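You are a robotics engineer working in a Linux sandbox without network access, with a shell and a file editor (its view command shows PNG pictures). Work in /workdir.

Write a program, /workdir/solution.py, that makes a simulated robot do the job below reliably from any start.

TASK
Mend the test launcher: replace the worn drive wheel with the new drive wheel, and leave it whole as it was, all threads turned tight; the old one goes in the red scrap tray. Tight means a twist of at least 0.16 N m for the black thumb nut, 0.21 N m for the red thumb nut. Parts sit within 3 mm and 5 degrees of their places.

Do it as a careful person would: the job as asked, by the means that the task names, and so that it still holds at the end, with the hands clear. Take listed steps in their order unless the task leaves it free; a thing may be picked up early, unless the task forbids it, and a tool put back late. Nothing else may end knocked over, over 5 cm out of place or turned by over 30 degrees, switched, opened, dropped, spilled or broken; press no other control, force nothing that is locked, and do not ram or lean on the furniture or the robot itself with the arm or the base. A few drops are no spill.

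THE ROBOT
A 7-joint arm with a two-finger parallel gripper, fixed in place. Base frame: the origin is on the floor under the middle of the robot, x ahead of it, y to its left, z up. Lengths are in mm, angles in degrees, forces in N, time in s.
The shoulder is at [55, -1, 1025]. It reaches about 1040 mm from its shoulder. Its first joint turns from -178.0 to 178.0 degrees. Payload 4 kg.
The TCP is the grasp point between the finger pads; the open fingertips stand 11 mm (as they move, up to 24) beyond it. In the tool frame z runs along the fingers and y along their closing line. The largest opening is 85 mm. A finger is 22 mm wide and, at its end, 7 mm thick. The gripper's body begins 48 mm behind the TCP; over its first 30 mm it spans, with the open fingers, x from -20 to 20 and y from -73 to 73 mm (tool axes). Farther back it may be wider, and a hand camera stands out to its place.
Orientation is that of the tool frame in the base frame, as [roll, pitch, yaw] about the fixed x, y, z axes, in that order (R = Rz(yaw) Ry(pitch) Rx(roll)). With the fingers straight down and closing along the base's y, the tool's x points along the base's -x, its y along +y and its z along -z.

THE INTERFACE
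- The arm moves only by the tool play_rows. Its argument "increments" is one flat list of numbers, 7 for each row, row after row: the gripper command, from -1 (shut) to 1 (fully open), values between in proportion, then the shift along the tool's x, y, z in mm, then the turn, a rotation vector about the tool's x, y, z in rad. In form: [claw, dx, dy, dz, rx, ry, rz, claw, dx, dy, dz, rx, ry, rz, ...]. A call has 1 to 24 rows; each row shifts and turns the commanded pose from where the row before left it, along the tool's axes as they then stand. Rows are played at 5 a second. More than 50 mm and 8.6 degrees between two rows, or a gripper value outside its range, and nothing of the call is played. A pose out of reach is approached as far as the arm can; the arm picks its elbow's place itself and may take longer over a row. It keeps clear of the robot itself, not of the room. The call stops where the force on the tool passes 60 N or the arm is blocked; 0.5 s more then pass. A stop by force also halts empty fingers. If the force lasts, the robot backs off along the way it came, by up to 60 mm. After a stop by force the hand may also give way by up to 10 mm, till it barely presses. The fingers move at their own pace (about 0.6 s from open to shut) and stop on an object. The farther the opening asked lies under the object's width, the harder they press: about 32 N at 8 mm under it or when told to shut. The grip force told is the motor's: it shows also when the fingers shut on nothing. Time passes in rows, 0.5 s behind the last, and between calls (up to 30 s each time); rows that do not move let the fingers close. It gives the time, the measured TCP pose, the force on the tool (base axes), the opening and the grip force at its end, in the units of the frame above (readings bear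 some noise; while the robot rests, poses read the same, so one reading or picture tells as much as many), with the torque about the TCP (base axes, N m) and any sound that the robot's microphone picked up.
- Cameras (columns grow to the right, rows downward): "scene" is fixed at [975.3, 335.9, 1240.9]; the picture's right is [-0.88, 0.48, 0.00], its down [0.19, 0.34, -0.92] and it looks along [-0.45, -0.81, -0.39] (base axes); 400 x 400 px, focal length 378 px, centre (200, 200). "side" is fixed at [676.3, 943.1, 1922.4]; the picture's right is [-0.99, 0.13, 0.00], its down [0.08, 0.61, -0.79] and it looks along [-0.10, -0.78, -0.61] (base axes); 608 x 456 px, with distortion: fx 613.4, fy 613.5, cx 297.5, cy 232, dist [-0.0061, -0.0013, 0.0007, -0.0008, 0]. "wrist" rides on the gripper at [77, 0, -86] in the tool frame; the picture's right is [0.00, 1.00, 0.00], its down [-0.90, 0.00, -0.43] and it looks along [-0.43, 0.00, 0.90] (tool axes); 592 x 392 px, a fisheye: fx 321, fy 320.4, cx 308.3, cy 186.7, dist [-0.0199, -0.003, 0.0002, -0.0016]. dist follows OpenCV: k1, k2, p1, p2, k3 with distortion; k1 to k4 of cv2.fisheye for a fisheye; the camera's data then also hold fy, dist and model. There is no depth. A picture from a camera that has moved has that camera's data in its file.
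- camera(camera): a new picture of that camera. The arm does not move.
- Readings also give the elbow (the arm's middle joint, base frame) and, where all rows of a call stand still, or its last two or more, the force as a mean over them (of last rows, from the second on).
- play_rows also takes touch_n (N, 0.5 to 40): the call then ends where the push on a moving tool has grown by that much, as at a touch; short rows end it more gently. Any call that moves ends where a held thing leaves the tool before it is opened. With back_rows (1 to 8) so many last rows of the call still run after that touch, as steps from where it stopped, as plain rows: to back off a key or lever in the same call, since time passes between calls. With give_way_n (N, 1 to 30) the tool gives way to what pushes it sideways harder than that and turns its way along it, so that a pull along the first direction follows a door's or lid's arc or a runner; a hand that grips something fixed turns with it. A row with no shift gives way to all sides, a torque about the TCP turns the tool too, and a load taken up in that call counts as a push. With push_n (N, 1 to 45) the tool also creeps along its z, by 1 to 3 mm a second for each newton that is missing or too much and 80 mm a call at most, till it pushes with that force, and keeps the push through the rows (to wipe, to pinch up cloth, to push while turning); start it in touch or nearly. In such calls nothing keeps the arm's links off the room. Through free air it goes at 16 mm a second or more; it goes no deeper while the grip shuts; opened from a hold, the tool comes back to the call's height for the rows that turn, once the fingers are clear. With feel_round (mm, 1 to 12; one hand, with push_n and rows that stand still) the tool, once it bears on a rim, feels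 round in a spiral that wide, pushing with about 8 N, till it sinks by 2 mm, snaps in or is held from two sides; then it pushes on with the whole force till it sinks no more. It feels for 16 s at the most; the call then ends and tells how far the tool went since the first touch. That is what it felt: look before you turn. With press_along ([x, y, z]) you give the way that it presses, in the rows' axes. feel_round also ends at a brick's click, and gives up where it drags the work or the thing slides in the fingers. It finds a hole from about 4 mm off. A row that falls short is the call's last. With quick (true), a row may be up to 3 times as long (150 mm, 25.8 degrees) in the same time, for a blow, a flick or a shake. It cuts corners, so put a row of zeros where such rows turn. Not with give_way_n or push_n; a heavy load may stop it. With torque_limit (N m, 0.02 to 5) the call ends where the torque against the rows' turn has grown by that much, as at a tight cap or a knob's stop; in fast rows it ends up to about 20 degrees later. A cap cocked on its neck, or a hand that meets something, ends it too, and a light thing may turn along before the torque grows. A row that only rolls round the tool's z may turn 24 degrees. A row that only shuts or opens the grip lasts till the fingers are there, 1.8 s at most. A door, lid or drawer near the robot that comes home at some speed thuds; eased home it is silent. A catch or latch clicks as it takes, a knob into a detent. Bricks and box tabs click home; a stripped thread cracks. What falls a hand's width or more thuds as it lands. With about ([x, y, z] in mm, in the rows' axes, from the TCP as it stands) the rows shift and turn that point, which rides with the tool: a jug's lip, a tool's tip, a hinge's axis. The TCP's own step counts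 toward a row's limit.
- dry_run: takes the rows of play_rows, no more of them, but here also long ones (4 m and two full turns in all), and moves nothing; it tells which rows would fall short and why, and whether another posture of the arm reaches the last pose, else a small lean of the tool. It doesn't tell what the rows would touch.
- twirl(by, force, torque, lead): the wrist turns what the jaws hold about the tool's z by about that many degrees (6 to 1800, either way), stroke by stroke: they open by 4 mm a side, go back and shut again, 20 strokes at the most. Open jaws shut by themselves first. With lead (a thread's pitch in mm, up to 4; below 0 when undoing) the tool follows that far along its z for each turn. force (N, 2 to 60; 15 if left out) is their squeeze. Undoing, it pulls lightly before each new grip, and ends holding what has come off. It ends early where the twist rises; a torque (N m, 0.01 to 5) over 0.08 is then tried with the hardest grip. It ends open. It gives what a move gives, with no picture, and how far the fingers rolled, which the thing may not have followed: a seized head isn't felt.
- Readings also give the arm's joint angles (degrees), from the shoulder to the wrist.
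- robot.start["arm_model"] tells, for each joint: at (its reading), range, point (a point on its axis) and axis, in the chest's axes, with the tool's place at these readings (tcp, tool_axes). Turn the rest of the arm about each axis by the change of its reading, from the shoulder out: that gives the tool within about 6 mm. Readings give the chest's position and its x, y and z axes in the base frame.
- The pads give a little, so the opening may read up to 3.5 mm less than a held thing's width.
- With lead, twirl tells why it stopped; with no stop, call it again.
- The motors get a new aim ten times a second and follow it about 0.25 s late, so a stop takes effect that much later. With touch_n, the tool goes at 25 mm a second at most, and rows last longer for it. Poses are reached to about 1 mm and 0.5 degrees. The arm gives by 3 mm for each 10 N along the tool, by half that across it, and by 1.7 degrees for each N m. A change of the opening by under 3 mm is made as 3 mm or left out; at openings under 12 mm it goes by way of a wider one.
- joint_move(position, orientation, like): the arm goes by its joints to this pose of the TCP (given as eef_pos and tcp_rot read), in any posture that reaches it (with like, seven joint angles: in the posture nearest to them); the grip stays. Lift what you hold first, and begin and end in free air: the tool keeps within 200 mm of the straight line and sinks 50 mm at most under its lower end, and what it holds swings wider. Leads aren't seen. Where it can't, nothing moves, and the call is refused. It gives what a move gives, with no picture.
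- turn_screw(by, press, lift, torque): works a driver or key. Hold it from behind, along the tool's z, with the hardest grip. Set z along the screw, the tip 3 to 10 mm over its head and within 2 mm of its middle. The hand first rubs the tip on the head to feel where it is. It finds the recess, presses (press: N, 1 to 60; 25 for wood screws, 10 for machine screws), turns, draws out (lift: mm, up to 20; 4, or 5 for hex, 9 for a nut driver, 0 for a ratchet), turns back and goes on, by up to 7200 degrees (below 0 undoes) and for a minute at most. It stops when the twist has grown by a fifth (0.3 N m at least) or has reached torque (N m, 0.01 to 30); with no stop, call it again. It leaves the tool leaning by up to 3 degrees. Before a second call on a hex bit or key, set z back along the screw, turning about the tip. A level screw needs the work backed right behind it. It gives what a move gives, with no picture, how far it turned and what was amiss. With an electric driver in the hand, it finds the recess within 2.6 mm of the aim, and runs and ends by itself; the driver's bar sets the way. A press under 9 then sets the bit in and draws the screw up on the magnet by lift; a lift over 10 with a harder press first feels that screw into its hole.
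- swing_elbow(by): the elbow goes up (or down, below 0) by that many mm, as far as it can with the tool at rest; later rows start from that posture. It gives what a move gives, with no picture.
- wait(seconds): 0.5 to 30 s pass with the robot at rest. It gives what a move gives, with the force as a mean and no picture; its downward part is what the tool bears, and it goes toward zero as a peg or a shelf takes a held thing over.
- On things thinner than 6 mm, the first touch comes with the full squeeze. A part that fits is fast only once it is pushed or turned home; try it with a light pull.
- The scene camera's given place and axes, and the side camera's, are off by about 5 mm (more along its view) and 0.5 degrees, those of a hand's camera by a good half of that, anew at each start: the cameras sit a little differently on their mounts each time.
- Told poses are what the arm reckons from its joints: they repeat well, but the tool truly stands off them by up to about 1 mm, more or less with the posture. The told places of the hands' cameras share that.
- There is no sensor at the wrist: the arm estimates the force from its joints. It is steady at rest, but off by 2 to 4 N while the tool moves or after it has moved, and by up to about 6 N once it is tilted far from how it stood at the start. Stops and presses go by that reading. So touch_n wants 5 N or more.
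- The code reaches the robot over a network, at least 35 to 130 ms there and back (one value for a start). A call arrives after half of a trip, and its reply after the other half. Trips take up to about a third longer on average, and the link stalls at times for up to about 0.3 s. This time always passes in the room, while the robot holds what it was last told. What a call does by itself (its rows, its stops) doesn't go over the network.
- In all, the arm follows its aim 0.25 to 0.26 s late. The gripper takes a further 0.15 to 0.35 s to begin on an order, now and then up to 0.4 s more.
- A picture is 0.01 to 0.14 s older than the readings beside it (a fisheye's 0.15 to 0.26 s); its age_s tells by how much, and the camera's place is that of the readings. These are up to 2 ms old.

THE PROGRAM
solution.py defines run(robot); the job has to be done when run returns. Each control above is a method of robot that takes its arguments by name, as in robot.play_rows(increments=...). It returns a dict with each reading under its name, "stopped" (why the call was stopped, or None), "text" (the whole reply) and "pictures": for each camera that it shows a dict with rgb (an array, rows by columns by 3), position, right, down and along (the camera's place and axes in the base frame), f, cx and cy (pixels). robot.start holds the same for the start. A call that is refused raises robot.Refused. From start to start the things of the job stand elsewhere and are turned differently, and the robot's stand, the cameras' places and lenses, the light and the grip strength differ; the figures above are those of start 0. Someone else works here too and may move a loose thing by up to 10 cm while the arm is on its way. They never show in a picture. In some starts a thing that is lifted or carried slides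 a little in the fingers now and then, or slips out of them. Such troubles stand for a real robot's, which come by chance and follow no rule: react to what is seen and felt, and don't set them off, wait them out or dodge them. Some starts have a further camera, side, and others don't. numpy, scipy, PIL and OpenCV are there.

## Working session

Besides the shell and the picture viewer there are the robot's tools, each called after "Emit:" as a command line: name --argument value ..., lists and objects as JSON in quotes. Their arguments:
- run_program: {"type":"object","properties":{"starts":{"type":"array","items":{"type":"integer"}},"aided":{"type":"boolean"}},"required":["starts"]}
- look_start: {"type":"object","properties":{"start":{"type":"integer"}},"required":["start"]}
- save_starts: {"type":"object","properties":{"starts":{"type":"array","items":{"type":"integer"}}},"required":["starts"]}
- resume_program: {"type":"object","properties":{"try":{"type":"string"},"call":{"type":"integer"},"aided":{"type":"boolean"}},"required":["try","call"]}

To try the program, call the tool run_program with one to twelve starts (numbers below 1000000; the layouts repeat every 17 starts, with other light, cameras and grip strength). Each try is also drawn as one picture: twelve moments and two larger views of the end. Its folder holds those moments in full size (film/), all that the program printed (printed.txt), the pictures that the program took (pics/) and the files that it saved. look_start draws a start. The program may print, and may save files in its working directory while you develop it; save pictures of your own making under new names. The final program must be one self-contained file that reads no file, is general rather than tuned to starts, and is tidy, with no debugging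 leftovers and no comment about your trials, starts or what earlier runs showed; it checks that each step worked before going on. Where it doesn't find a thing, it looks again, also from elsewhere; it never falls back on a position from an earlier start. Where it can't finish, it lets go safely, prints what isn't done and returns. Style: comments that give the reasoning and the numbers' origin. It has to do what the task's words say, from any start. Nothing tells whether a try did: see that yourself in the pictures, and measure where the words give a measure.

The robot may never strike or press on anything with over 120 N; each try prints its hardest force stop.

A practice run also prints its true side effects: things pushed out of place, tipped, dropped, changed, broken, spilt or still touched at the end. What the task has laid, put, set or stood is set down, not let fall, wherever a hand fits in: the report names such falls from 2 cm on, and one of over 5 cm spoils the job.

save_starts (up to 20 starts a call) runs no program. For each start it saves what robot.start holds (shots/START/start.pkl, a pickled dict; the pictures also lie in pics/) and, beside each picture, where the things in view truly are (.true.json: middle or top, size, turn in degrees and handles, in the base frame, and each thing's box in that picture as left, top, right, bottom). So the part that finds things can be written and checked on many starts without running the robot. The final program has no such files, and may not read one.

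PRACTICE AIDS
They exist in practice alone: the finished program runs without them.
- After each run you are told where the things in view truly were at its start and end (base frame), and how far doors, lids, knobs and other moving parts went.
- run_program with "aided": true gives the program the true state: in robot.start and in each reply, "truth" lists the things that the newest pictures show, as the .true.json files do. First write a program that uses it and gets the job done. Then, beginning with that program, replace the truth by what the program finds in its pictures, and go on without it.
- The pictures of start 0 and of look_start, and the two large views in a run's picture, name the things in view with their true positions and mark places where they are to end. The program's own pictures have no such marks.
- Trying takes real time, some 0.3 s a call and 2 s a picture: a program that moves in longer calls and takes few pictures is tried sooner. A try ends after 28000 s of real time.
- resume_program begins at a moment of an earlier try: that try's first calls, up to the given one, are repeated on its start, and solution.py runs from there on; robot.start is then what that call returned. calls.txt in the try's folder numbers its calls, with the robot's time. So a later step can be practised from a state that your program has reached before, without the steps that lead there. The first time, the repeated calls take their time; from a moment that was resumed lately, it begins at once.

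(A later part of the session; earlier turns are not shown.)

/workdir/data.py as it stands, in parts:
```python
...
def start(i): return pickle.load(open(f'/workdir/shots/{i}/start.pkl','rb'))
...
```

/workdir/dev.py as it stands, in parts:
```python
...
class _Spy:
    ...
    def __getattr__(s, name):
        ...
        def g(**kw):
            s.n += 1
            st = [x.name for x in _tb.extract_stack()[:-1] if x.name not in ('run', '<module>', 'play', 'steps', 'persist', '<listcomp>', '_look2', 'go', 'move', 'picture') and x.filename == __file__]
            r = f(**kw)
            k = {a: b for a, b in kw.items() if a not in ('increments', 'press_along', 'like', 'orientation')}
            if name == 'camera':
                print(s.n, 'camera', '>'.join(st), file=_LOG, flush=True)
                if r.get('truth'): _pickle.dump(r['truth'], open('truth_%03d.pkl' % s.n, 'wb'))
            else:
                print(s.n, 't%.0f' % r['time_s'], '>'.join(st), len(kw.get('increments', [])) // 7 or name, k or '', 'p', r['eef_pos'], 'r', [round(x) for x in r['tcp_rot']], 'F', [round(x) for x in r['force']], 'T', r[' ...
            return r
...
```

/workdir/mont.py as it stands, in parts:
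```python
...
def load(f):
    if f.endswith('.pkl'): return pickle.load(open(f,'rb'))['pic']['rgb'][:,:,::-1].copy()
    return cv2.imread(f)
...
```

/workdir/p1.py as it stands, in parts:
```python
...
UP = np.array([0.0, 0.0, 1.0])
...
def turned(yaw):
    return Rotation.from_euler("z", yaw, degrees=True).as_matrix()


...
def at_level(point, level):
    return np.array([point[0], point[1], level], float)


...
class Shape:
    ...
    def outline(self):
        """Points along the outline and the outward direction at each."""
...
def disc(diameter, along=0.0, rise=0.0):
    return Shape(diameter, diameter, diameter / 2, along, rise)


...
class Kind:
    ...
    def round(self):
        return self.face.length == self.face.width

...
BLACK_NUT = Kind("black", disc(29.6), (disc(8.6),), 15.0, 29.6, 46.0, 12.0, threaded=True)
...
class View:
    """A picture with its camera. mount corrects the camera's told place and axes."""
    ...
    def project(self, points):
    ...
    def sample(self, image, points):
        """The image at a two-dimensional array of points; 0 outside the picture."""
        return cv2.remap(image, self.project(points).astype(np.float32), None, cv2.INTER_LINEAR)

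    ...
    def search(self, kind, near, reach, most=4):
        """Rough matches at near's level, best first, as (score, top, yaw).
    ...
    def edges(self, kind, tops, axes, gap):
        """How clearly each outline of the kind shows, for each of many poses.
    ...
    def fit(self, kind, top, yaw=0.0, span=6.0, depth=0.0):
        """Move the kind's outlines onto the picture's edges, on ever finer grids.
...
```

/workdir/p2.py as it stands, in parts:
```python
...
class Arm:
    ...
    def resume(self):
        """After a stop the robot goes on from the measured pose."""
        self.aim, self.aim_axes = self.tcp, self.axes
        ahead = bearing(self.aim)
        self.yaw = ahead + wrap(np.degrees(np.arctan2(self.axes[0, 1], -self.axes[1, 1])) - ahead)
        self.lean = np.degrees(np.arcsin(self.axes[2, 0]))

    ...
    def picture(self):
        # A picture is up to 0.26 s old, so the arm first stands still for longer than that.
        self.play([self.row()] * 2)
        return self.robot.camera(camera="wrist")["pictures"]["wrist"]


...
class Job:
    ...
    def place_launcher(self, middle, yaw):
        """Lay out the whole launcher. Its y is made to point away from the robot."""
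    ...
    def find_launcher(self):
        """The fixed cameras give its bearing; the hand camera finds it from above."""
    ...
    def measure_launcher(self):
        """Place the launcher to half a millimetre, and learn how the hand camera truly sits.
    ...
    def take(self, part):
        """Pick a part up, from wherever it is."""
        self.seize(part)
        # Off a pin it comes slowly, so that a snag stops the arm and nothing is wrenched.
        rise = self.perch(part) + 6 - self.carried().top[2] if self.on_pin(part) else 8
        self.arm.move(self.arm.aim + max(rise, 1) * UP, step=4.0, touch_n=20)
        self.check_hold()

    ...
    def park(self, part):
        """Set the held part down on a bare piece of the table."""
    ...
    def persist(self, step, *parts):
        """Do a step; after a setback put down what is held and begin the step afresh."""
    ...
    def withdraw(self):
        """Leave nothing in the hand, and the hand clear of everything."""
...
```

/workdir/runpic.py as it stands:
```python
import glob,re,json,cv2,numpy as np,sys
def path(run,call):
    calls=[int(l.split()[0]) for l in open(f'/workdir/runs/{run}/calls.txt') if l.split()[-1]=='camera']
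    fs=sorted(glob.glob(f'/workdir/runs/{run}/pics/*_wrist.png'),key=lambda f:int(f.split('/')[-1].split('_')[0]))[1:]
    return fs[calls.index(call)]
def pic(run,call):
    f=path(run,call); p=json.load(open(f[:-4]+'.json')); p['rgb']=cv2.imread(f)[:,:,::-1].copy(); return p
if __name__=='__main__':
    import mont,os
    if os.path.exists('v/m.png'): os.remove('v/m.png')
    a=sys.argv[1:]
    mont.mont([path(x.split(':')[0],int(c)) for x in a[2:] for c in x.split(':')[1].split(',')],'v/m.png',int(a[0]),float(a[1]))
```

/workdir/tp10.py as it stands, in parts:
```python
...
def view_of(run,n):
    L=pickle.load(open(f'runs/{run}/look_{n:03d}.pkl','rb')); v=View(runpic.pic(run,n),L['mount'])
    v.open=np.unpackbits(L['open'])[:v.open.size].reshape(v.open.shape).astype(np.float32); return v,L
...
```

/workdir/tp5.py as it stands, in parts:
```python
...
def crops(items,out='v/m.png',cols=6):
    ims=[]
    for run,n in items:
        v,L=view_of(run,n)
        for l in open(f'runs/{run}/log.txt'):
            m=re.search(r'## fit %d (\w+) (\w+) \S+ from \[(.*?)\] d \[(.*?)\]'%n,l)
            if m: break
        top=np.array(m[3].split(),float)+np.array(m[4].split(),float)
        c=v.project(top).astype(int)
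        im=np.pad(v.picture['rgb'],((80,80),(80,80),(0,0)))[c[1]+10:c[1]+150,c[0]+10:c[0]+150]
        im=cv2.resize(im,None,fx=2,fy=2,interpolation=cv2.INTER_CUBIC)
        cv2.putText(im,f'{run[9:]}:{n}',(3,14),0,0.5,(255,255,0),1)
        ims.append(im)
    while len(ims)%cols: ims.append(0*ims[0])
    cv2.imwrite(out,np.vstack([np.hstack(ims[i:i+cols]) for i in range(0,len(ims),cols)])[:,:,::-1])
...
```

View /workdir/runs/015_start108/film.png

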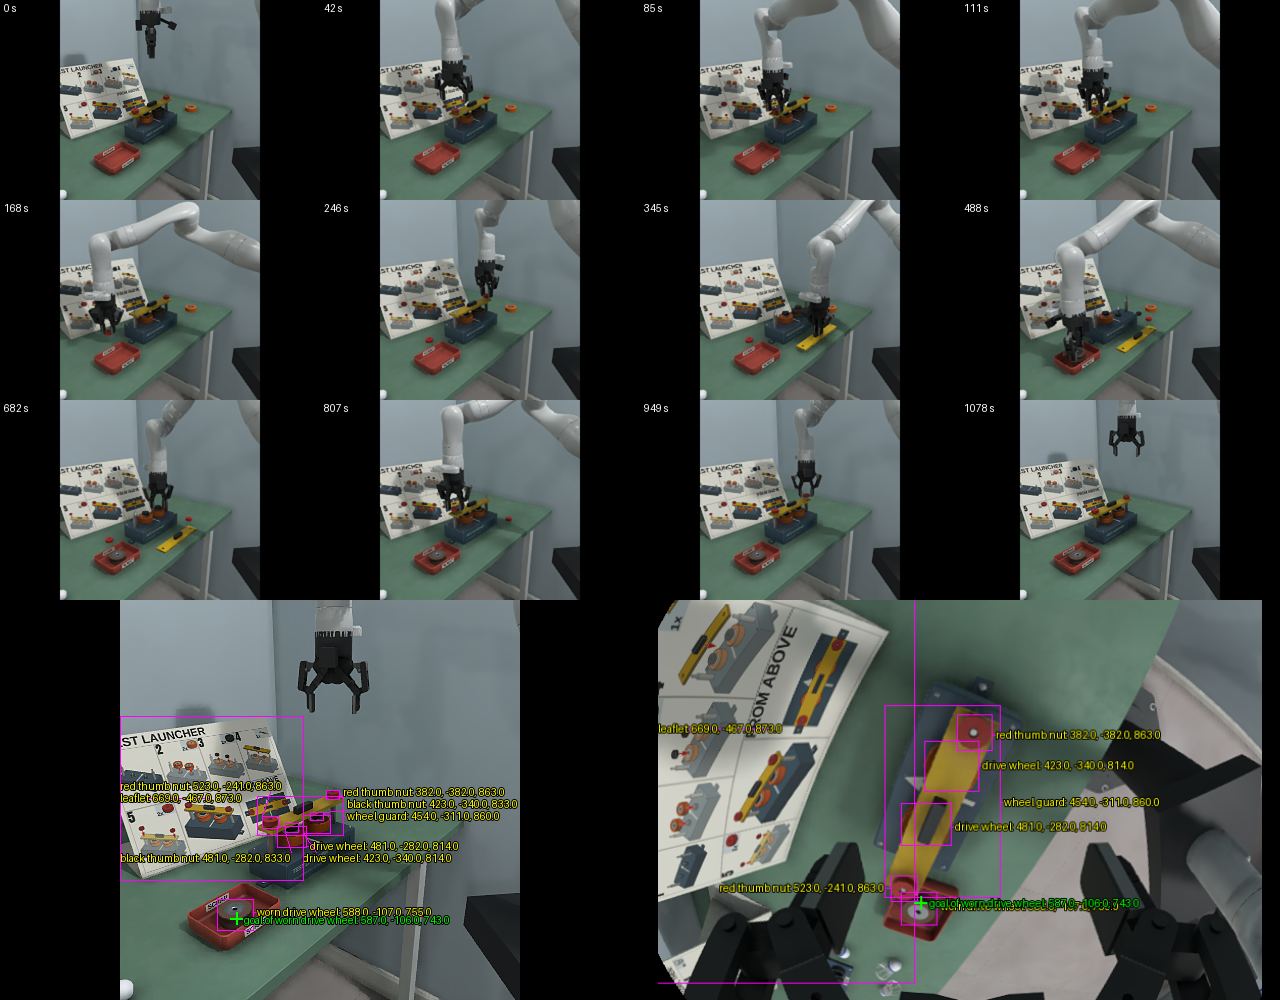

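```bash
cd /workdir && sed -i "s/'op', r\['opening'\],/'el', [round(x) for x in r['elbow']], 'j', [round(x) for x in r['joint angles']], 'op', r['opening'],/" dev.py && sed -i "s/, r\['text'\].splitlines()\[-1\]\[:200\] if 'feel_round' in kw else ''//" dev.py && grep camera runs/015_start110/log.txt | sed -n '14,30p' | tr '\n' ';'; grep -A40 "held thing left" runs/015_start110/log.txt | grep "##" | cut -c1-170 | head -20; grep -A36 "held thing left" runs/015_start101/log.txt | grep -E "##|camera" | cut -c1-170; grep -A70 "held thing left" runs/015_start4/log.txt | grep -E "##|camera|>>>" | cut -c1-170;  grep -A60 "held thing left" runs/015_start109/log.txt | grep -E "##|camera|>>>" | cut -c1-170 | head -40
```

```text
131 camera remove>park>look;139 camera find_worn_wheel>look;171 camera remove>take>seize>locate>look_from>look;175 camera remove>take>seize>locate>look_from>look;179 camera remove>take>seize>locate>look_from>look;183 camera remove>take>seize>locate>look_from>look;187 camera remove>take>seize>locate>look_from>look;191 camera remove>take>seize>locate>look_from>look;195 camera remove>take>seize>locate>look_from>look;209 camera remove>take>seize>locate>look_from>look;213 camera remove>take>seize>locate>look_from>look;217 camera remove>take>seize>locate>look_from>look;221 camera remove>take>seize>locate>look_from>look;225 camera remove>take>seize>locate>look_from>look;229 camera remove>take>seize>locate>look_from>look;233 camera remove>take>seize>locate>look_from>look;244 camera remove>take>seize>locate>look_from>look;   ## fit 175 <genexpr> black 29.6 from [ 298.78 -415.15  754.36] d [1.58 0.85 0.  ] dyaw 0.0 e 0.61 c 1.0
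   ## fit 175 <genexpr> black 29.6 from [ 343.18 -388.02  809.36] d [-0.46 -0.61  0.  ] dyaw 0.0 e 0.68 c 0.93
   ## fit 175 <genexpr> black 29.6 from [ 969.72 -232.62  809.36] d [ 8.2 -2.9  0. ] dyaw 0.0 e 0.25 c 0.94
   ## fit 175 <genexpr> black 29.6 from [ 303.72 -412.68  758.36] d [-0.25  0.27  0.  ] dyaw 0.0 e 0.62 c 0.99
   ## fit 191 <genexpr> black 29.6 from [ 306.54 -408.18  754.36] d [ 1.   -0.73  0.  ] dyaw 0.0 e 0.32 c 1.0
   ## fit 191 <genexpr> black 29.6 from [ 309.01 -415.58  809.36] d [-0.23  0.27  0.  ] dyaw 0.0 e 0.68 c 1.0
   ## fit 191 <genexpr> black 29.6 from [ 461.94 -366.25  809.36] d [ 3.23 -0.37  0.  ] dyaw 0.0 e 0.23 c 1.0
   ## fit 191 <genexpr> black 29.6 from [ 306.54 -408.18  758.36] d [ 1.13 -1.17  0.  ] dyaw 0.0 e 0.35 c 1.0
   ## fit 195 <genexpr> black 29.6 from [ 304.62 -414.42  754.36] d [0.42 1.36 0.  ] dyaw 0.0 e 0.44 c 1.0
   ## fit 195 <genexpr> black 29.6 from [ 321.89 -394.69  809.36] d [-0.35 -0.75  0.  ] dyaw 0.0 e 0.7 c 1.0
   ## fit 195 <genexpr> black 29.6 from [ 307.09 -411.96  758.36] d [-0.77  0.15  0.  ] dyaw 0.0 e 0.46 c 1.0
   ## fit 171 spot_on_pin black 29.6 from [ 459.44 -374.68  840.36] d [-4.28 -4.28  0.  ] dyaw 0.0 e 0.3 c 0.66
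225 camera put_on>take>seize>locate>look_from>look
229 camera put_on>take>seize>locate>look_from>look
233 camera put_on>take>seize>locate>look_from>look
   ## fit 229 <genexpr> orange 58 from [ 567.08 -622.81  765.66] d [3.05 2.92 0.  ] dyaw 0.0 e 0.23 c 0.9
237 camera put_on>take>seize>locate>look_from>look
241 camera put_on>take>seize>locate>look_from>look
245 camera put_on>take>seize>locate>look_from>look
249 camera put_on>take>seize>locate>look_from>look
   ## fit 237 <genexpr> orange 58 from [ 571.13 -621.94  761.66] d [-0.23  3.82  0.  ] dyaw 0.0 e 0.38 c 0.86
   ## fit 237 <genexpr> orange 58 from [ 571.13 -583.27  816.66] d [2.18 2.46 0.  ] dyaw 0.0 e 0.32 c 0.82
253 camera put_on>take>seize>look
   ## fit 253 seize orange 58 from [ 570.89 -618.12  761.66] d [-7.02  3.73  0.  ] dyaw 0.0 e 0.11 c 0.4
>>> Trying again: stopped in row 3: the held thing left the tool; the commanded pose is now the measured one.
108 camera remove>take>seize>locate>look_from>look
112 camera remove>take>seize>locate>look_from>look
116 camera remove>take>seize>locate>look_from>look
   ## fit 108 <genexpr> red 29.6 from [ 312.83 -470.94  754.36] d [-0.25  1.48  0.  ] dyaw 0.0 e 0.67 c 0.5
   ## fit 108 <genexpr> red 29.6 from [ 315.3  -475.88  809.36] d [0.1  1.77 0.  ] dyaw 0.0 e 0.5 c 0.46
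   ## fit 108 <genexpr> red 29.6 from [ 312.83 -470.94  758.36] d [0.   1.13 0.  ] dyaw 0.0 e 0.67 c 0.51
   ## fit 112 <genexpr> red 29.6 from [ 625.36 -607.94  754.36] d [ 3.4  -2.21  0.  ] dyaw 0.0 e 0.35 c 0.77
   ## fit 112 <genexpr> red 29.6 from [ 657.43 -563.54  754.36] d [ 4.18 -1.82  0.  ] dyaw 0.0 e 0.57 c 0.83
   ## fit 112 <genexpr> red 29.6 from [ 620.43 -558.61  809.36] d [ 2.77 -3.42  0.  ] dyaw 0.0 e 0.32 c 0.7
   ## fit 112 <genexpr> red 29.6 from [ 647.56 -519.14  809.36] d [ 3.79 -2.21  0.  ] dyaw 0.0 e 0.48 c 0.66
   ## fit 112 <genexpr> red 29.6 from [ 625.36 -605.48  758.36] d [ 2.95 -1.05  0.  ] dyaw 0.0 e 0.35 c 0.76
   ## fit 112 <genexpr> red 29.6 from [ 657.43 -558.61  758.36] d [ 5.82 -0.28  0.  ] dyaw 0.0 e 0.57 c 0.79
   ## fit 116 <genexpr> red 29.6 from [ 312.46 -468.86  754.36] d [-0.58 -0.85  0.  ] dyaw 0.0 e 0.55 c 0.41
   ## fit 116 <genexpr> red 29.6 from [ 314.92 -466.39  758.36] d [-1.65 -2.5   0.  ] dyaw 0.0 e 0.54 c 0.41
120 camera remove>take>seize>look
   ## fit 120 seize red 29.6 from [ 312.58 -469.46  754.36] d [-0.75 -0.47  0.  ] dyaw 0.0 e 0.25 c 0.58
124 camera remove>take>seize>locate>look_from>look
128 camera remove>take>seize>locate>look_from>look
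132 camera remove>take>seize>locate>look_from>look
   ## fit 124 <genexpr> red 29.6 from [ 313.21 -470.36  754.36] d [-0.6   0.87  0.  ] dyaw 0.0 e 0.66 c 0.49
   ## fit 124 <genexpr> red 29.6 from [ 315.68 -475.29  809.36] d [-0.23  1.2   0.  ] dyaw 0.0 e 0.5 c 0.44
   ## fit 124 <genexpr> red 29.6 from [ 313.21 -470.36  758.36] d [-0.27  0.5   0.  ] dyaw 0.0 e 0.66 c 0.5
   ## fit 128 <genexpr> red 29.6 from [ 623.19 -612.19  754.36] d [ 3.39 -0.3   0.  ] dyaw 0.0 e 0.38 c 0.82
   ## fit 128 <genexpr> red 29.6 from [ 657.72 -560.39  754.36] d [ 4.1 -3.9  0. ] dyaw 0.0 e 0.56 c 0.79
   ## fit 128 <genexpr> red 29.6 from [ 618.25 -560.39  809.36] d [ 4.33 -1.67  0.  ] dyaw 0.0 e 0.37 c 0.72
   ## fit 128 <genexpr> red 29.6 from [ 645.39 -520.93  809.36] d [ 4.71 -1.29  0.  ] dyaw 0.0 e 0.4 c 0.61
   ## fit 128 <genexpr> red 29.6 from [ 657.72 -557.93  758.36] d [ 4.71 -1.29  0.  ] dyaw 0.0 e 0.56 c 0.73
   ## fit 132 <genexpr> red 29.6 from [ 312.85 -468.46  754.36] d [-1.   -1.02  0.  ] dyaw 0.0 e 0.54 c 0.43
   ## fit 132 <genexpr> red 29.6 from [ 330.12 -456.12  809.36] d [2.61 0.1  0.  ] dyaw 0.0 e 0.45 c 0.43
   ## fit 132 <genexpr> red 29.6 from [ 315.32 -465.99  758.36] d [-2.   -2.58  0.  ] dyaw 0.0 e 0.53 c 0.43
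136 camera remove>take>seize>look
   ## fit 136 seize red 29.6 from [ 312.62 -469.49  754.36] d [-0.57 -0.9   0.  ] dyaw 0.0 e 0.27 c 0.58
140 camera remove>take>seize>locate>look_from>look
144 camera remove>take>seize>locate>look_from>look
148 camera remove>take>seize>locate>look_from>look
   ## fit 140 <genexpr> red 29.6 from [ 312.84 -470.34  754.36] d [-0.37  1.02  0.  ] dyaw 0.0 e 0.64 c 0.46
   ## fit 140 <genexpr> red 29.6 from [ 315.3  -475.27  809.36] d [-0.1   1.25  0.  ] dyaw 0.0 e 0.48 c 0.4
>>> Trying again: stopped in row 12: the held thing left the tool; the commanded pose is now the measured one.
76 camera remove>take>seize>locate>look_from>look
80 camera remove>take>seize>locate>look_from>look
84 camera remove>take>seize>locate>look_from>look
   ## fit 76 <genexpr> red 29.6 from [ 384.08 -505.72  754.66] d [-0.52  2.08  0.  ] dyaw 0.0 e 0.64 c 0.44
   ## fit 76 <genexpr> red 29.6 from [ 386.55 -513.12  809.66] d [0.35 0.25 0.  ] dyaw 0.0 e 0.51 c 0.44
   ## fit 76 <genexpr> red 29.6 from [ 384.08 -505.72  758.66] d [-0.25  1.5   0.  ] dyaw 0.0 e 0.64 c 0.44
   ## fit 84 <genexpr> red 29.6 from [ 383.61 -503.82  754.66] d [-0.95  0.15  0.  ] dyaw 0.0 e 0.47 c 0.43
   ## fit 84 <genexpr> red 29.6 from [ 386.08 -501.36  758.66] d [-1.92 -1.9   0.  ] dyaw 0.0 e 0.47 c 0.43
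88 camera remove>take>seize>look
   ## fit 88 seize red 29.6 from [ 383.56 -503.64  754.66] d [-1.17 -0.08  0.  ] dyaw 0.0 e 0.48 c 0.67
>>> Trying again: stopped in row 7: the force on the tool changed by as much as was asked; the commanded pose now lies on the row's line, as far along as the tool got.
97 camera remove>take>seize>look
   ## fit 97 seize red 29.6 from [ 382.38 -503.72  754.66] d [ 0.05 -0.1   0.  ] dyaw 0.0 e 0.51 c 0.68
>>> Trying again: the jaws did not shut on the red nut.
110 camera remove>take>seize>locate>look_from>look
114 camera remove>take>seize>locate>look_from>look
118 camera remove>take>seize>locate>look_from>look
   ## fit 110 <genexpr> red 29.6 from [ 384.47 -504.52  754.66] d [-1.39 -0.18  0.  ] dyaw 0.0 e 0.62 c 0.42
   ## fit 110 <genexpr> red 29.6 from [ 386.93 -514.38  809.66] d [-0.18  0.35  0.  ] dyaw 0.0 e 0.49 c 0.43
   ## fit 110 <genexpr> red 29.6 from [ 384.47 -506.98  758.66] d [-1.27  1.54  0.  ] dyaw 0.0 e 0.62 c 0.43
   ## fit 118 <genexpr> red 29.6 from [ 382.42 -505.05  754.66] d [-0.35 -0.23  0.  ] dyaw 0.0 e 0.5 c 0.42
   ## fit 118 <genexpr> red 29.6 from [ 384.89 -505.05  758.66] d [-1.42  0.23  0.  ] dyaw 0.0 e 0.5 c 0.42
>>> Trying again: stopped in row 4: the held thing left the tool; the commanded pose is now the measured one.
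472 camera fasten>locate>look_from>look
476 camera fasten>locate>look_from>look
480 camera fasten>locate>look_from>look
   ## fit 472 <genexpr> red 29.6 from [ 362.   -562.86  754.66] d [-1.42 -0.35  0.  ] dyaw 0.0 e 0.64 c 0.49
   ## fit 472 <genexpr> red 29.6 from [ 366.93 -565.33  809.66] d [0.15 0.85 0.  ] dyaw 0.0 e 0.5 c 0.48
   ## fit 472 <genexpr> red 29.6 from [ 362.   -562.86  758.66] d [-0.85 -0.52  0.  ] dyaw 0.0 e 0.64 c 0.5
   ## fit 480 <genexpr> red 29.6 from [ 363.79 -560.47  754.66] d [-2.5  -1.92  0.  ] dyaw 0.0 e 0.57 c 0.51
   ## fit 480 <genexpr> red 29.6 from [ 385.99 -545.67  809.66] d [-1.65 -1.5   0.  ] dyaw 0.0 e 0.6 c 0.52
   ## fit 480 <genexpr> red 29.6 from [ 366.26 -560.47  758.66] d [-3.25 -0.82  0.  ] dyaw 0.0 e 0.58 c 0.51
484 camera fasten>put_on>take>seize>look
   ## fit 484 seize red 29.6 from [ 360.58 -563.22  754.66] d [ 0.65 -0.29  0.  ] dyaw 0.0 e 0.28 c 0.59
488 camera fasten>put_on>take>seize>locate>look_from>look
492 camera fasten>put_on>take>seize>locate>look_from>look
496 camera fasten>put_on>take>seize>locate>look_from>look
   ## fit 488 <genexpr> red 29.6 from [ 362.28 -562.36  754.66] d [-1.32 -0.85  0.  ] dyaw 0.0 e 0.65 c 0.49
   ## fit 488 <genexpr> red 29.6 from [ 367.22 -564.83  809.66] d [0.25 0.42 0.  ] dyaw 0.0 e 0.5 c 0.45
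```

```bash
cd /workdir && python3 runpic.py 3 1.0 015_start4:120,467,495 015_start109:88,443,484 015_start110:175,179,191 015_start101:229,237,253
```

```text
(no output)
```

View /workdir/v/m.png

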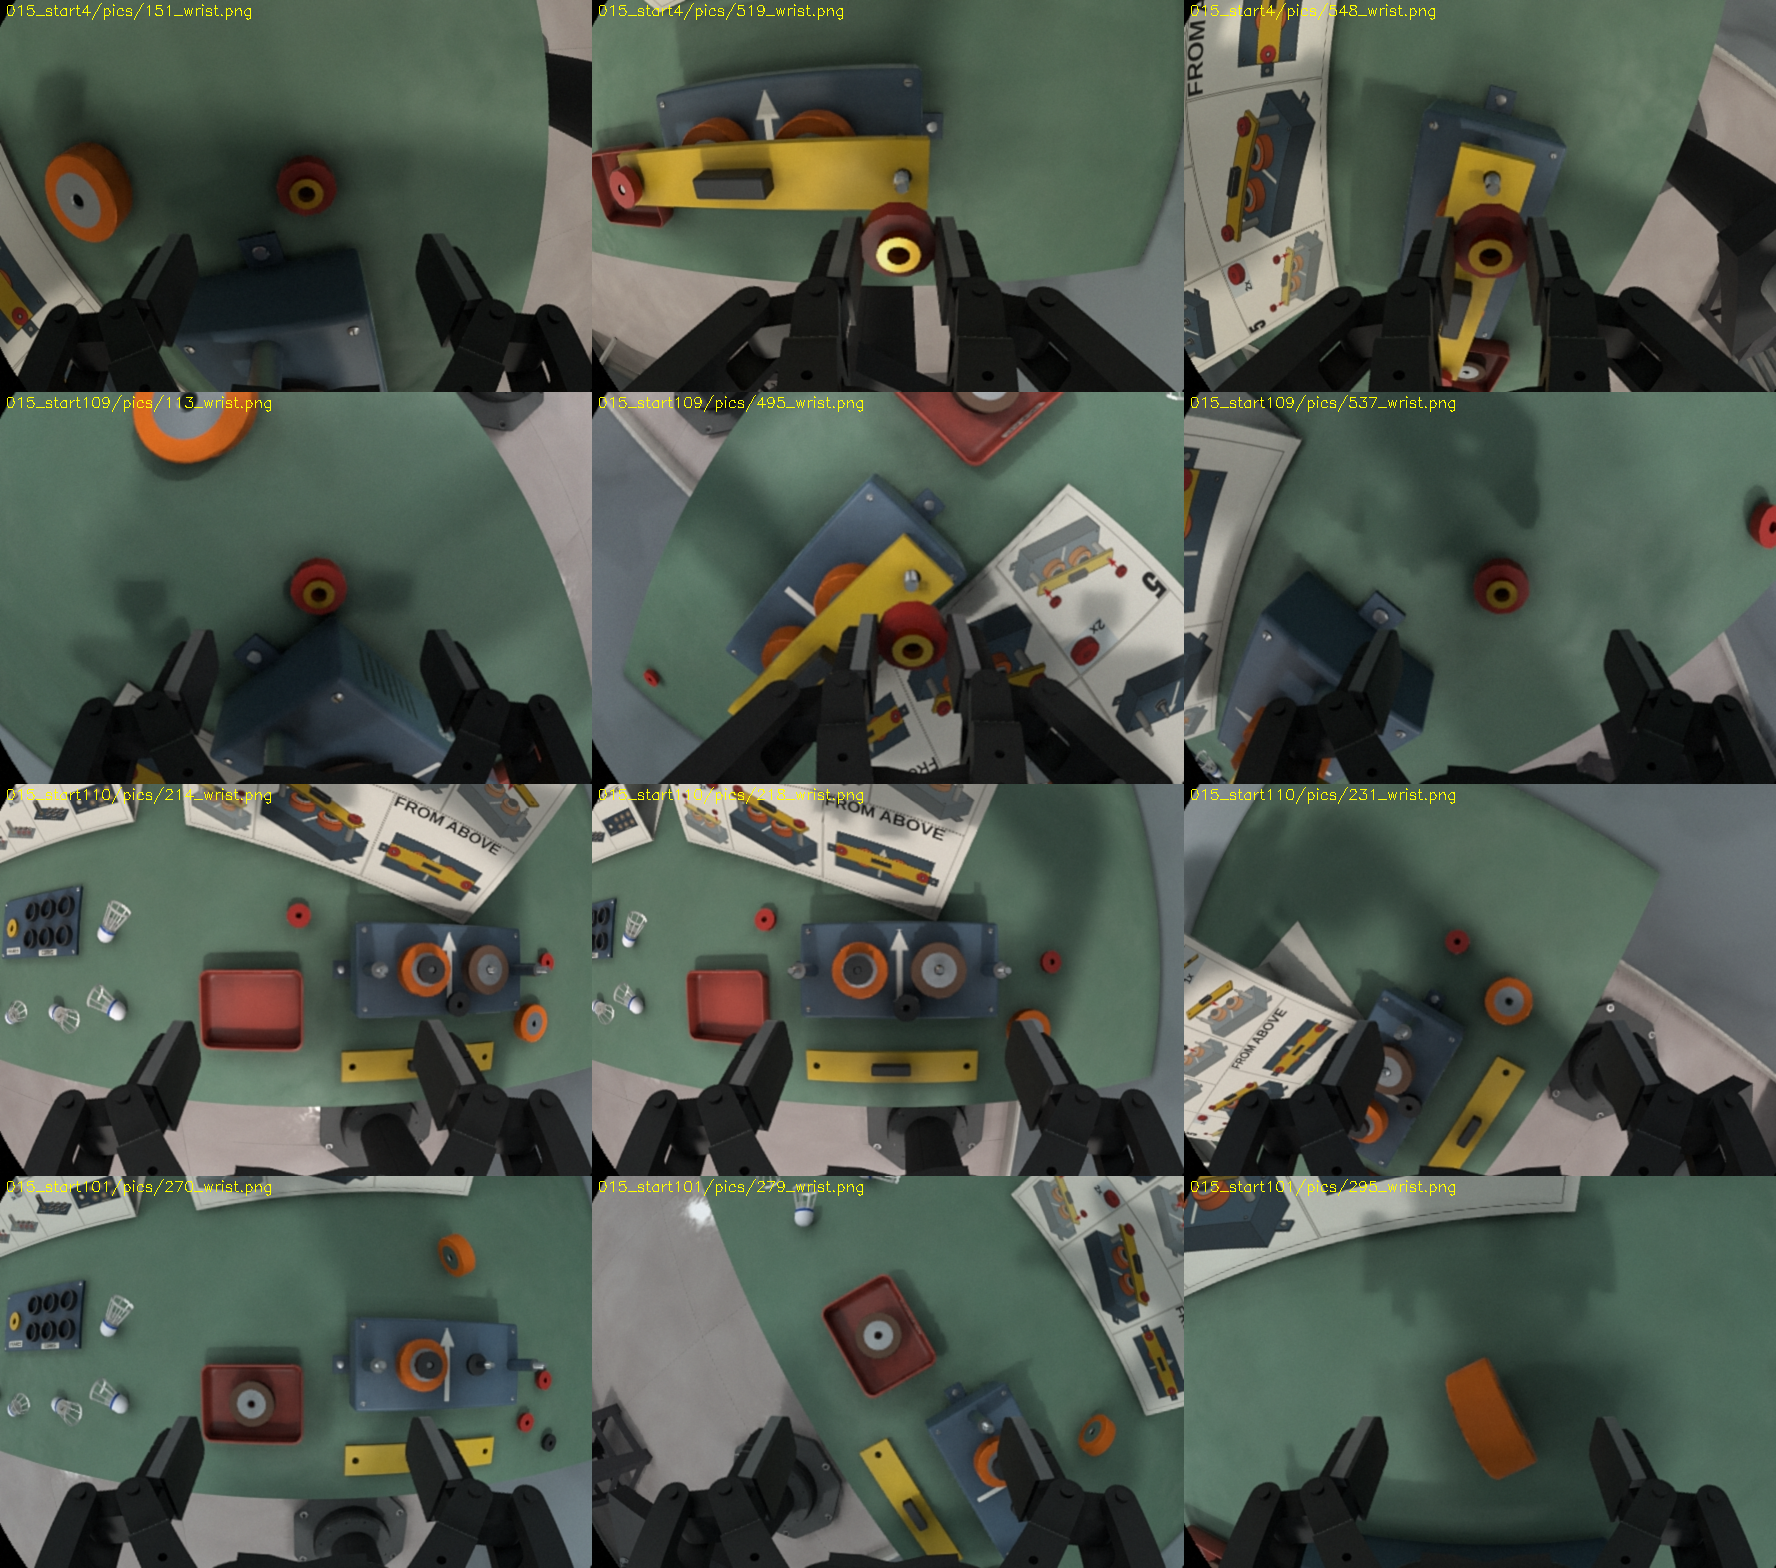

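```bash
cd /workdir
cat > tp11.py <<'EOF'
from tp5 import *
items=[('015_start4',n) for n in (120,159,450,467,478,495)]+[('015_start109',n) for n in (88,122,413,443,455,514)]
crops(items,cols=6)
for run,n in items:
    v,L=view_of(run,n)
    for l in open(f'runs/{run}/log.txt'):
        m=re.search(r'## fit %d (\w+) (\w+) \S+ from \[(.*?)\] d \[(.*?)\]'%n,l)
        if m: break
    if m[1]!='seize': continue
    top=np.array(m[3].split(),float)+np.array(m[4].split(),float); res=[]
    for drop in (0,2,3,4,5,6,7):
        for dia in (14,15,16,17,18):
            k=Kind('red',disc(29.6),(disc(dia,rise=drop),disc(8.6,rise=drop)),15-drop)
            s=v.fit(k,top-drop*UP,span=4)
            res.append((round(float(np.nansum(v.edges(k,s.top[None],np.eye(3)[None],0.5))),2),drop,dia,round(float(s.edges),2),round(float(s.colour),2)))
    print(run,n,sorted(res)[::-1][:3])
EOF
python3 tp11.py; grep -B3 -A4 "lower 7.*stopped" runs/015_start4/log.txt runs/015_start109/log.txt | cut -c18-190; grep -B3 "did not shut" runs/015_start109/log.txt | cut -c1-170; python3 -c "
import json
d=json.load(open('shots/1/pics/000_scene.true.json')); d=d if isinstance(d,list) else d.get('things',d)
for t in d[:5]: print(t)"
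```

```text
015_start4 120 [(1.88, 5, 17, 0.57, 0.87), (1.87, 6, 17, 0.56, 0.85), (1.86, 5, 16, 0.57, 0.82)]
015_start4 159 [(1.92, 5, 17, 0.61, 0.88), (1.91, 6, 17, 0.6, 0.85), (1.9, 5, 16, 0.61, 0.83)]
015_start4 450 [(2.15, 6, 17, 0.68, 0.85), (2.15, 5, 17, 0.69, 0.88), (2.15, 5, 16, 0.69, 0.82)]
015_start4 478 [(2.02, 5, 17, 0.65, 0.91), (2.02, 5, 16, 0.65, 0.86), (2.01, 6, 17, 0.64, 0.88)]
015_start109 88 [(1.83, 5, 17, 0.61, 0.89), (1.83, 4, 17, 0.61, 0.91), (1.82, 5, 16, 0.61, 0.84)]
015_start109 122 [(2.02, 7, 17, 0.67, 0.97), (2.02, 6, 17, 0.68, 0.98), (2.02, 6, 16, 0.68, 0.9)]
015_start109 413 [(1.86, 6, 17, 0.61, 0.86), (1.86, 5, 17, 0.61, 0.88), (1.85, 6, 16, 0.61, 0.82)]
015_start109 455 [(1.85, 5, 17, 0.61, 0.87), (1.84, 6, 17, 0.6, 0.84), (1.84, 5, 16, 0.61, 0.82)]
og.txt-153 t349 remove>take>seize>lower>jaws 1  p [313.7, -467.9, 811.4] r [180, 0, -150] F [-2, 1, -1] T 0.03 op 46.3   
og.txt-154 t350 remove>take>seize>lower 1  p [312.2, -469.4, 791.8] r [180, 0, -150] F [-2, 2, -2] T 0.01 op 46.3   
og.txt-155 t351 remove>take>seize>lower>centre 1  p [310.9, -470.7, 792.1] r [-180, 0, -150] F [0, 1, -2] T -0.07 op 46.3   
og.txt:156 t353 remove>take>seize>lower 7 {'touch_n': 10} p [310.9, -470.4, 770.6] r [-180, 0, -150] F [-2, 1, 0] T -0.1 op 46.3 stopped in row 7: the force on the tool chan
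og.txt->>> Trying again: stopped in row 7: the force on the tool changed by as much as was asked; the commanded pose now lies on the row's line, as far along as the tool got
og.txt-157 t354 remove>take>seize>travel 2  p [311.8, -470.0, 811.8] r [-180, 0, -150] F [-1, 1, 1] T -0.07 op 85.3   
og.txt-158 t355 remove>take>seize>look 2  p [311.9, -470.1, 811.3] r [180, 0, -150] F [-1, 1, 1] T -0.07 op 85.3   
og.txt-159 camera remove>take>seize>look

/log.txt-90 t208 remove>take>seize>lower 1  p [383.2, -504.3, 793.0] r [-180, 0, -180] F [1, 0, 0] T 0.02 op 46.0   
/log.txt-91 t209 remove>take>seize>lower>centre 1  p [381.9, -503.9, 793.0] r [-180, 0, -180] F [1, 0, -1] T 0.03 op 46.0   
/log.txt-92 t209 remove>take>seize>lower>centre 1  p [382.1, -503.8, 793.1] r [-180, 0, -180] F [1, 0, 0] T 0.03 op 46.0   
/log.txt:93 t212 remove>take>seize>lower 7 {'touch_n': 10} p [382.5, -504.2, 772.0] r [-180, 0, -180] F [1, 0, 1] T 0.01 op 46.0 stopped in row 7: the force on the tool chan
/log.txt->>> Trying again: stopped in row 7: the force on the tool changed by as much as was asked; the commanded pose now lies on the row's line, as far along as the tool g
/log.txt-94 t213 remove>take>seize>travel 1  p [383.0, -503.8, 787.5] r [-180, 0, -180] F [1, 0, 0] T -0.07 op 46.0   
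/log.txt-95 t214 remove>take>seize>travel 1  p [383.0, -502.9, 811.5] r [180, 0, 180] F [0, 1, 1] T -0.11 op 84.7   
/log.txt-96 t215 remove>take>seize>look 2  p [382.9, -502.8, 811.3] r [180, 0, 180] F [0, 1, 1] T -0.1 op 84.7   
104 t223 remove>take>seize>lower>centre 1  p [383.3, -504.3, 772.2] r [-180, 0, 180] F [3, -2, 8] T -0.09 op 46.0   
105 t224 remove>take>seize>grip>pinch>jaws 1  p [381.9, -504.1, 775.1] r [-180, 0, 180] F [2, 0, 12] T -0.04 op 14.8   
106 t226 remove>take>seize>grip>pinch>jaws 1  p [381.9, -504.2, 775.1] r [-180, 0, 180] F [0, 0, 1] T -0.03 op 45.6   
>>> Trying again: the jaws did not shut on the red nut.
{'name': 'wheel guard', 'centre': [523.0, -382.0, 860.0], 'size': [228.0, 42.0, 24.0], 'yaw': -135.0, 'tilt': 0, 'foot_top_z': [848.0, 872.0], 'box': [102, 186, 194, 232]}
{'name': 'drive wheel', 'centre': [552.0, -353.0, 814.0], 'size': [58.0, 58.0, 22.0], 'yaw': -135.0, 'tilt': 0, 'foot_top_z': [803.0, 825.0], 'box': [123, 219, 153, 242]}
{'name': 'drive wheel', 'centre': [353.0, -525.0, 751.0], 'size': [58.0, 58.0, 22.0], 'yaw': 78.0, 'tilt': 0, 'foot_top_z': [740.0, 762.0], 'box': [208, 206, 232, 224]}
{'name': 'black thumb nut', 'centre': [552.0, -353.0, 833.0], 'size': [30.0, 30.0, 15.0], 'yaw': -135.0, 'tilt': 0, 'foot_top_z': [825.0, 840.0], 'box': [132, 218, 146, 227]}
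{'name': 'red thumb nut', 'centre': [594.0, -311.0, 863.0], 'size': [30.0, 30.0, 15.0], 'yaw': -135.0, 'tilt': 0, 'foot_top_z': [856.0, 871.0], 'box': [107, 211, 123, 224]}
```

View /workdir/v/m.png

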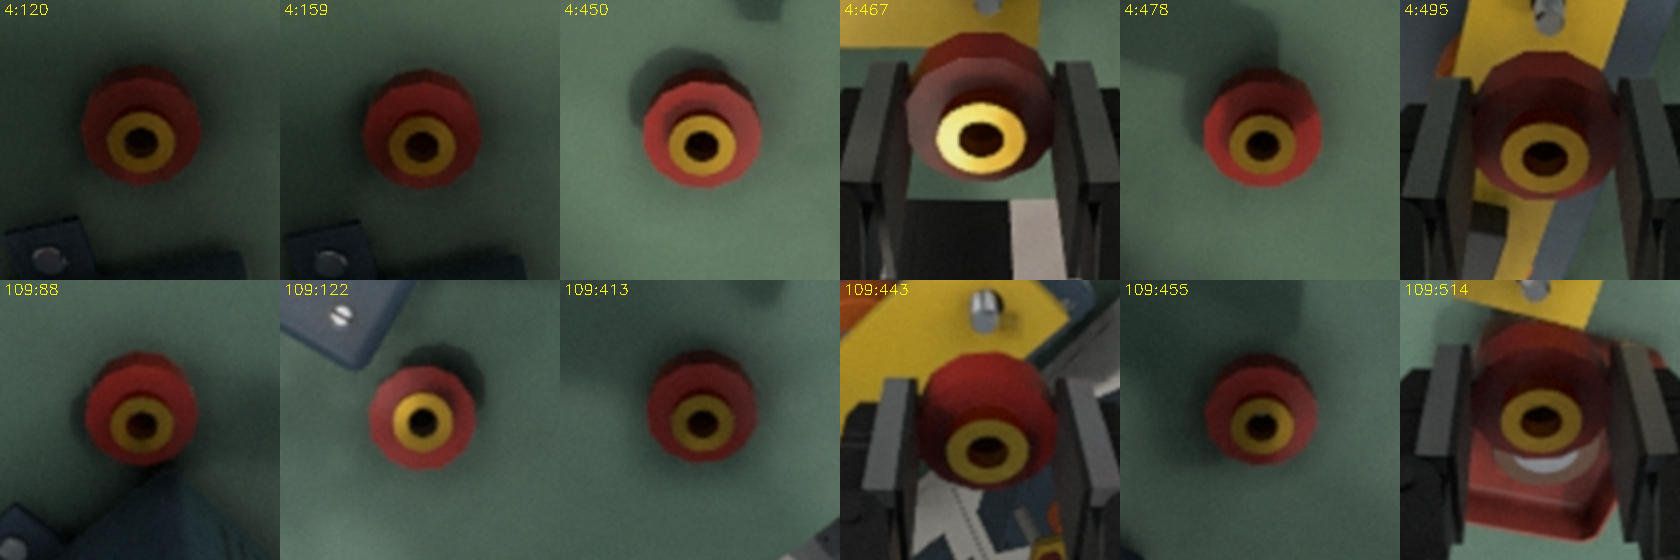

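```bash
cd /workdir && cat > tp12.py <<'EOF'
import sys; sys.argv=sys.argv[:1]
exec(open('p1.py').read()+open('p2.py').read())
import pickle,runpic,re
def view_of(run,n):
    L=pickle.load(open(f'runs/{run}/look_{n:03d}.pkl','rb')); v=View(runpic.pic(run,n),L['mount'])
    v.open=np.unpackbits(L['open'])[:v.open.size].reshape(v.open.shape).astype(np.float32); return v,L
class R: start={'eef_pos':[100,-300,1100],'tcp_rot':[180,0,180]}
def job_of(L):
    j=Job(R); j.place_launcher(L['middle'],L['yaw']); return j
def draw(im,v,pts,col,s):
    for p in v.project(pts): cv2.circle(im,(int((p[0]+.5)*s),int((p[1]+.5)*s)),1,col,-1)
if __name__=='__main__':
    ims=[]
    for run,n,box in (('015_start4',120,(130,130,430,392)),('015_start109',88,(150,130,450,392))):
        v,L=view_of(run,n); j=job_of(L); s=3
        im=cv2.resize((255*(v.picture['rgb']/255)**0.6).astype(np.uint8),None,fx=s,fy=s,interpolation=cv2.INTER_CUBIC)
        for p in j.frame[:2]: draw(im,v,p.top+p.kind.face.outline()[0]@turned(p.yaw).T,(255,255,0),s)
        ims.append(im[box[1]*s:box[3]*s,box[0]*s:box[2]*s])
    top=np.hstack(ims); ims=[]
    v,L=view_of('015_start110',179); 
    a=cv2.resize((255*(v.picture['rgb']/255)**0.6).astype(np.uint8)[120:270,200:500],None,fx=3,fy=3,interpolation=cv2.INTER_CUBIC)
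    b=cv2.resize((np.dstack([v.colours['black'],v.colours['green'],v.colours['blue']])*255).astype(np.uint8)[120:270,200:500],None,fx=3,fy=3,interpolation=0)
    cv2.imwrite('v/m.png',np.vstack([top,np.hstack([a,b])])[:,:,::-1])
    t=np.array([453,-323,809.4]); print(v.search(BLACK_NUT,t,30), v.fit(BLACK_NUT,t)); print(v.search(BLACK_NUT,at_level(v.origin,809.4),400))
    print([tuple(int(x) for x in c) for c in v.sample(v.picture['rgb'],np.array([[t+[9,0,0],t+[-9,0,0],t+[0,9,0],t+[20,20,-15],t+[-20,-20,-15],t+[18,-18,-15]]]))[0]])
EOF
python3 tp12.py
```

```text
[(np.float32(0.37626916), array([ 475.2       , -303.26666667,  809.4       ]), 0.0), (np.float32(0.37303728), array([ 453.        , -332.86666667,  809.4       ]), 0.0), (np.float32(0.326688), array([ 477.66666667, -335.33333333,  809.4       ]), 0.0)] Sighting(top=array([ 453.86279578, -321.93301672,  809.4       ]), yaw=np.float64(0.0), edges=np.float32(0.33862504), colour=np.float32(0.9995768))
[(np.float32(0.65202), array([ 517.31812553, -316.11725569,  809.4       ]), 0.0), (np.float32(0.6352314), array([ 359.45145886, -101.51725569,  809.4       ]), 0.0), (np.float32(0.53287256), array([ 564.1847922 , -266.78392235,  809.4       ]), 0.0), (np.float32(0.52780306), array([ 620.91812553, -466.58392235,  809.4       ]), 0.0)]
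[(32, 34, 34), (27, 28, 28), (29, 30, 30), (39, 45, 50), (26, 32, 38), (28, 32, 35)]
```

View /workdir/v/m.png

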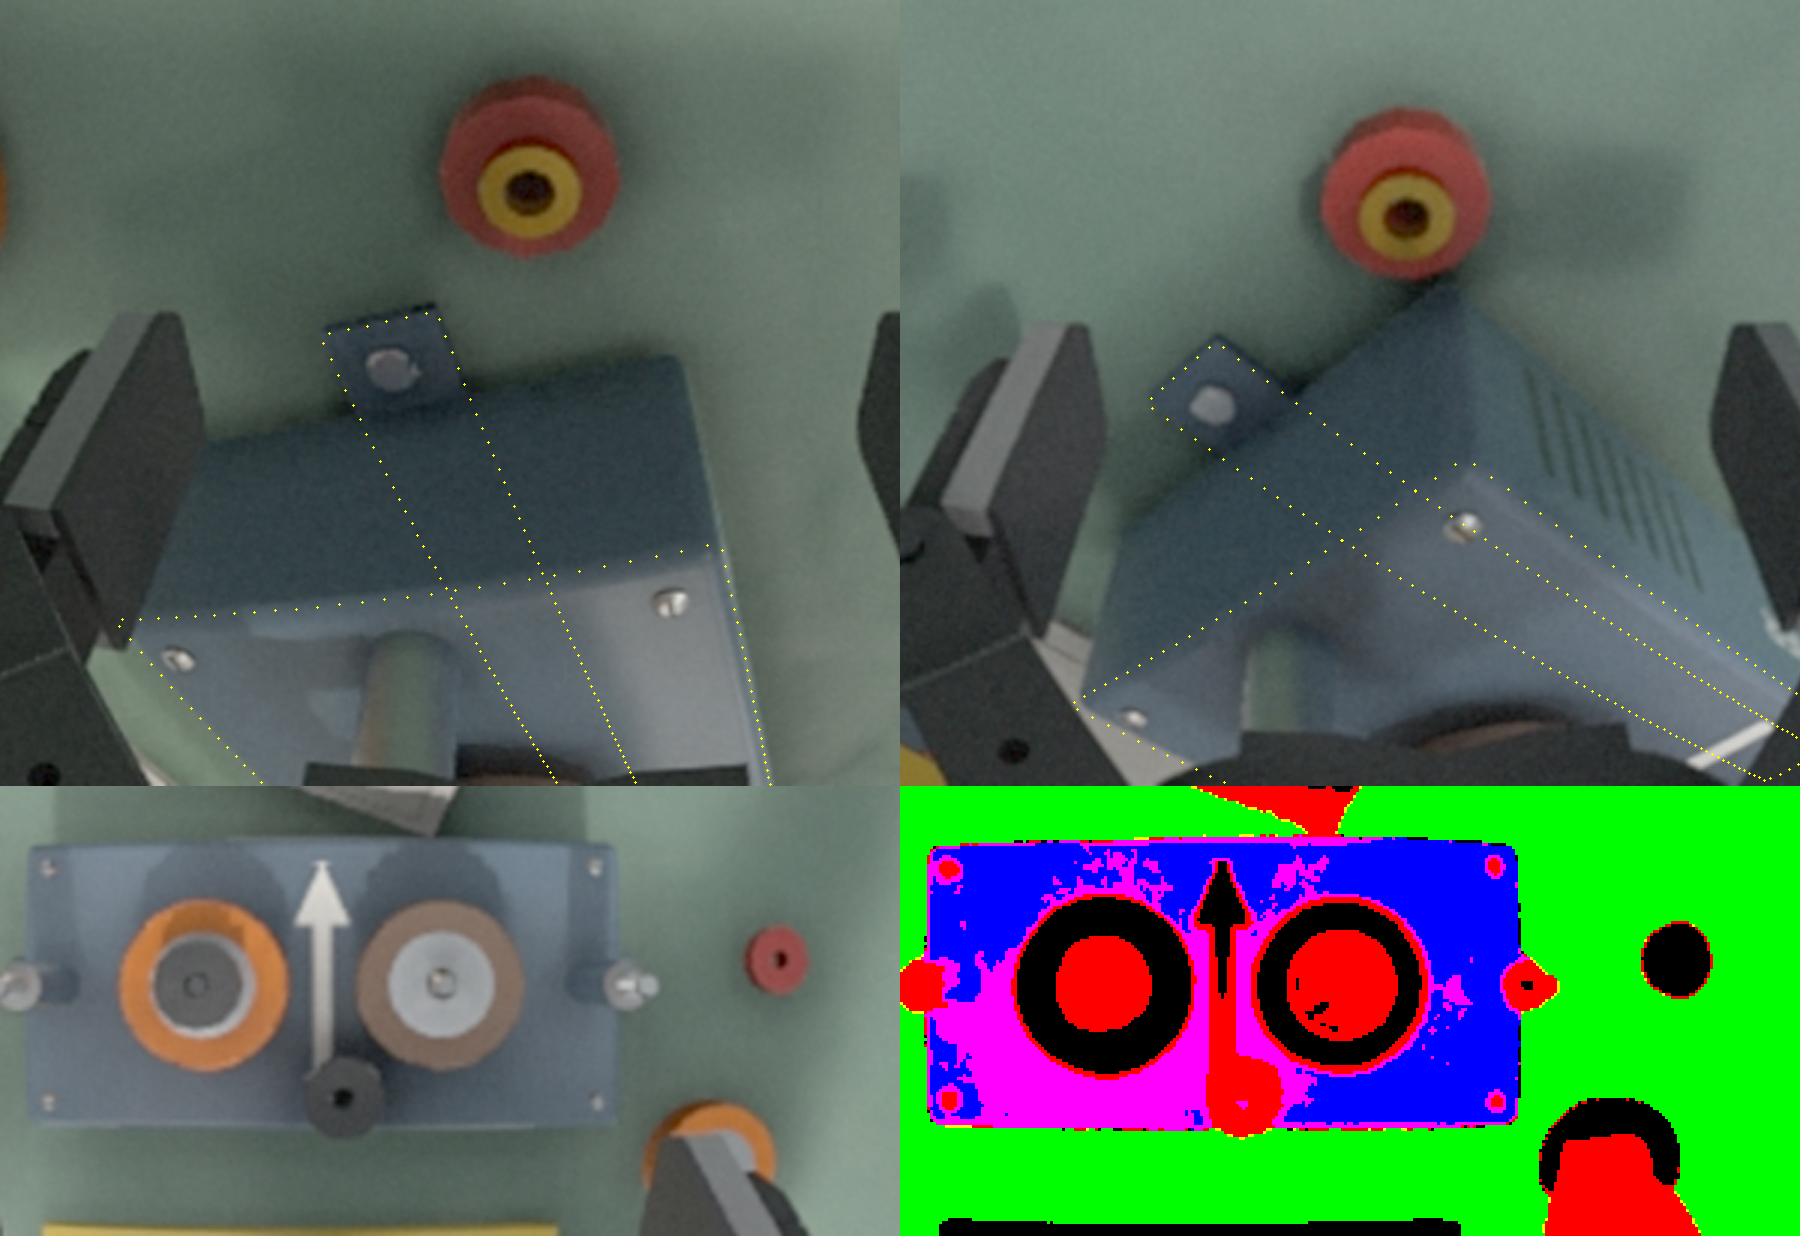

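```bash
cd /workdir && cat > e1.py <<'EOF'

def _run(robot):
    job = Job(robot); arm = job.arm
    cam = robot.start['pictures']['scene']; c = np.array(cam['position']); al = np.array(cam['along'])
    job.find_launcher()
    out = []
    mid = c + 270 * al
    z = turned(-20)[:, 0]
    for roll in (0, 90, 180, -90):
        axes = np.array([UP, np.cross(z, UP), z]).T @ turned(roll)
        r = robot.joint_move(position=(mid + 100 * z).tolist(), orientation=Rotation.from_matrix(axes).as_euler('xyz', degrees=True).tolist(), like=[0, 20, 0, 100, 0, -40, roll])
        robot.wait(seconds=0.5)
        out.append((r['eef_pos'], r['tcp_rot'], r['opening'], robot.camera(camera='scene')['pictures']['scene']))
    _pickle.dump((out, robot.start['arm_model']), open('hand.pkl', 'wb'))
    arm.resume()
    job.find_launcher(); job.measure_launcher()
    job.persist(job.remove, job.red_nuts[0])
    job.take(job.red_nuts[1])
    r = robot.swing_elbow(by=300); print(r['text'])
    arm.reading = r
    job.park(job.held)
    job.withdraw()
EOF
cat p1.py p2.py dev.py e1.py > solution.py
```

```text
(no output)
```

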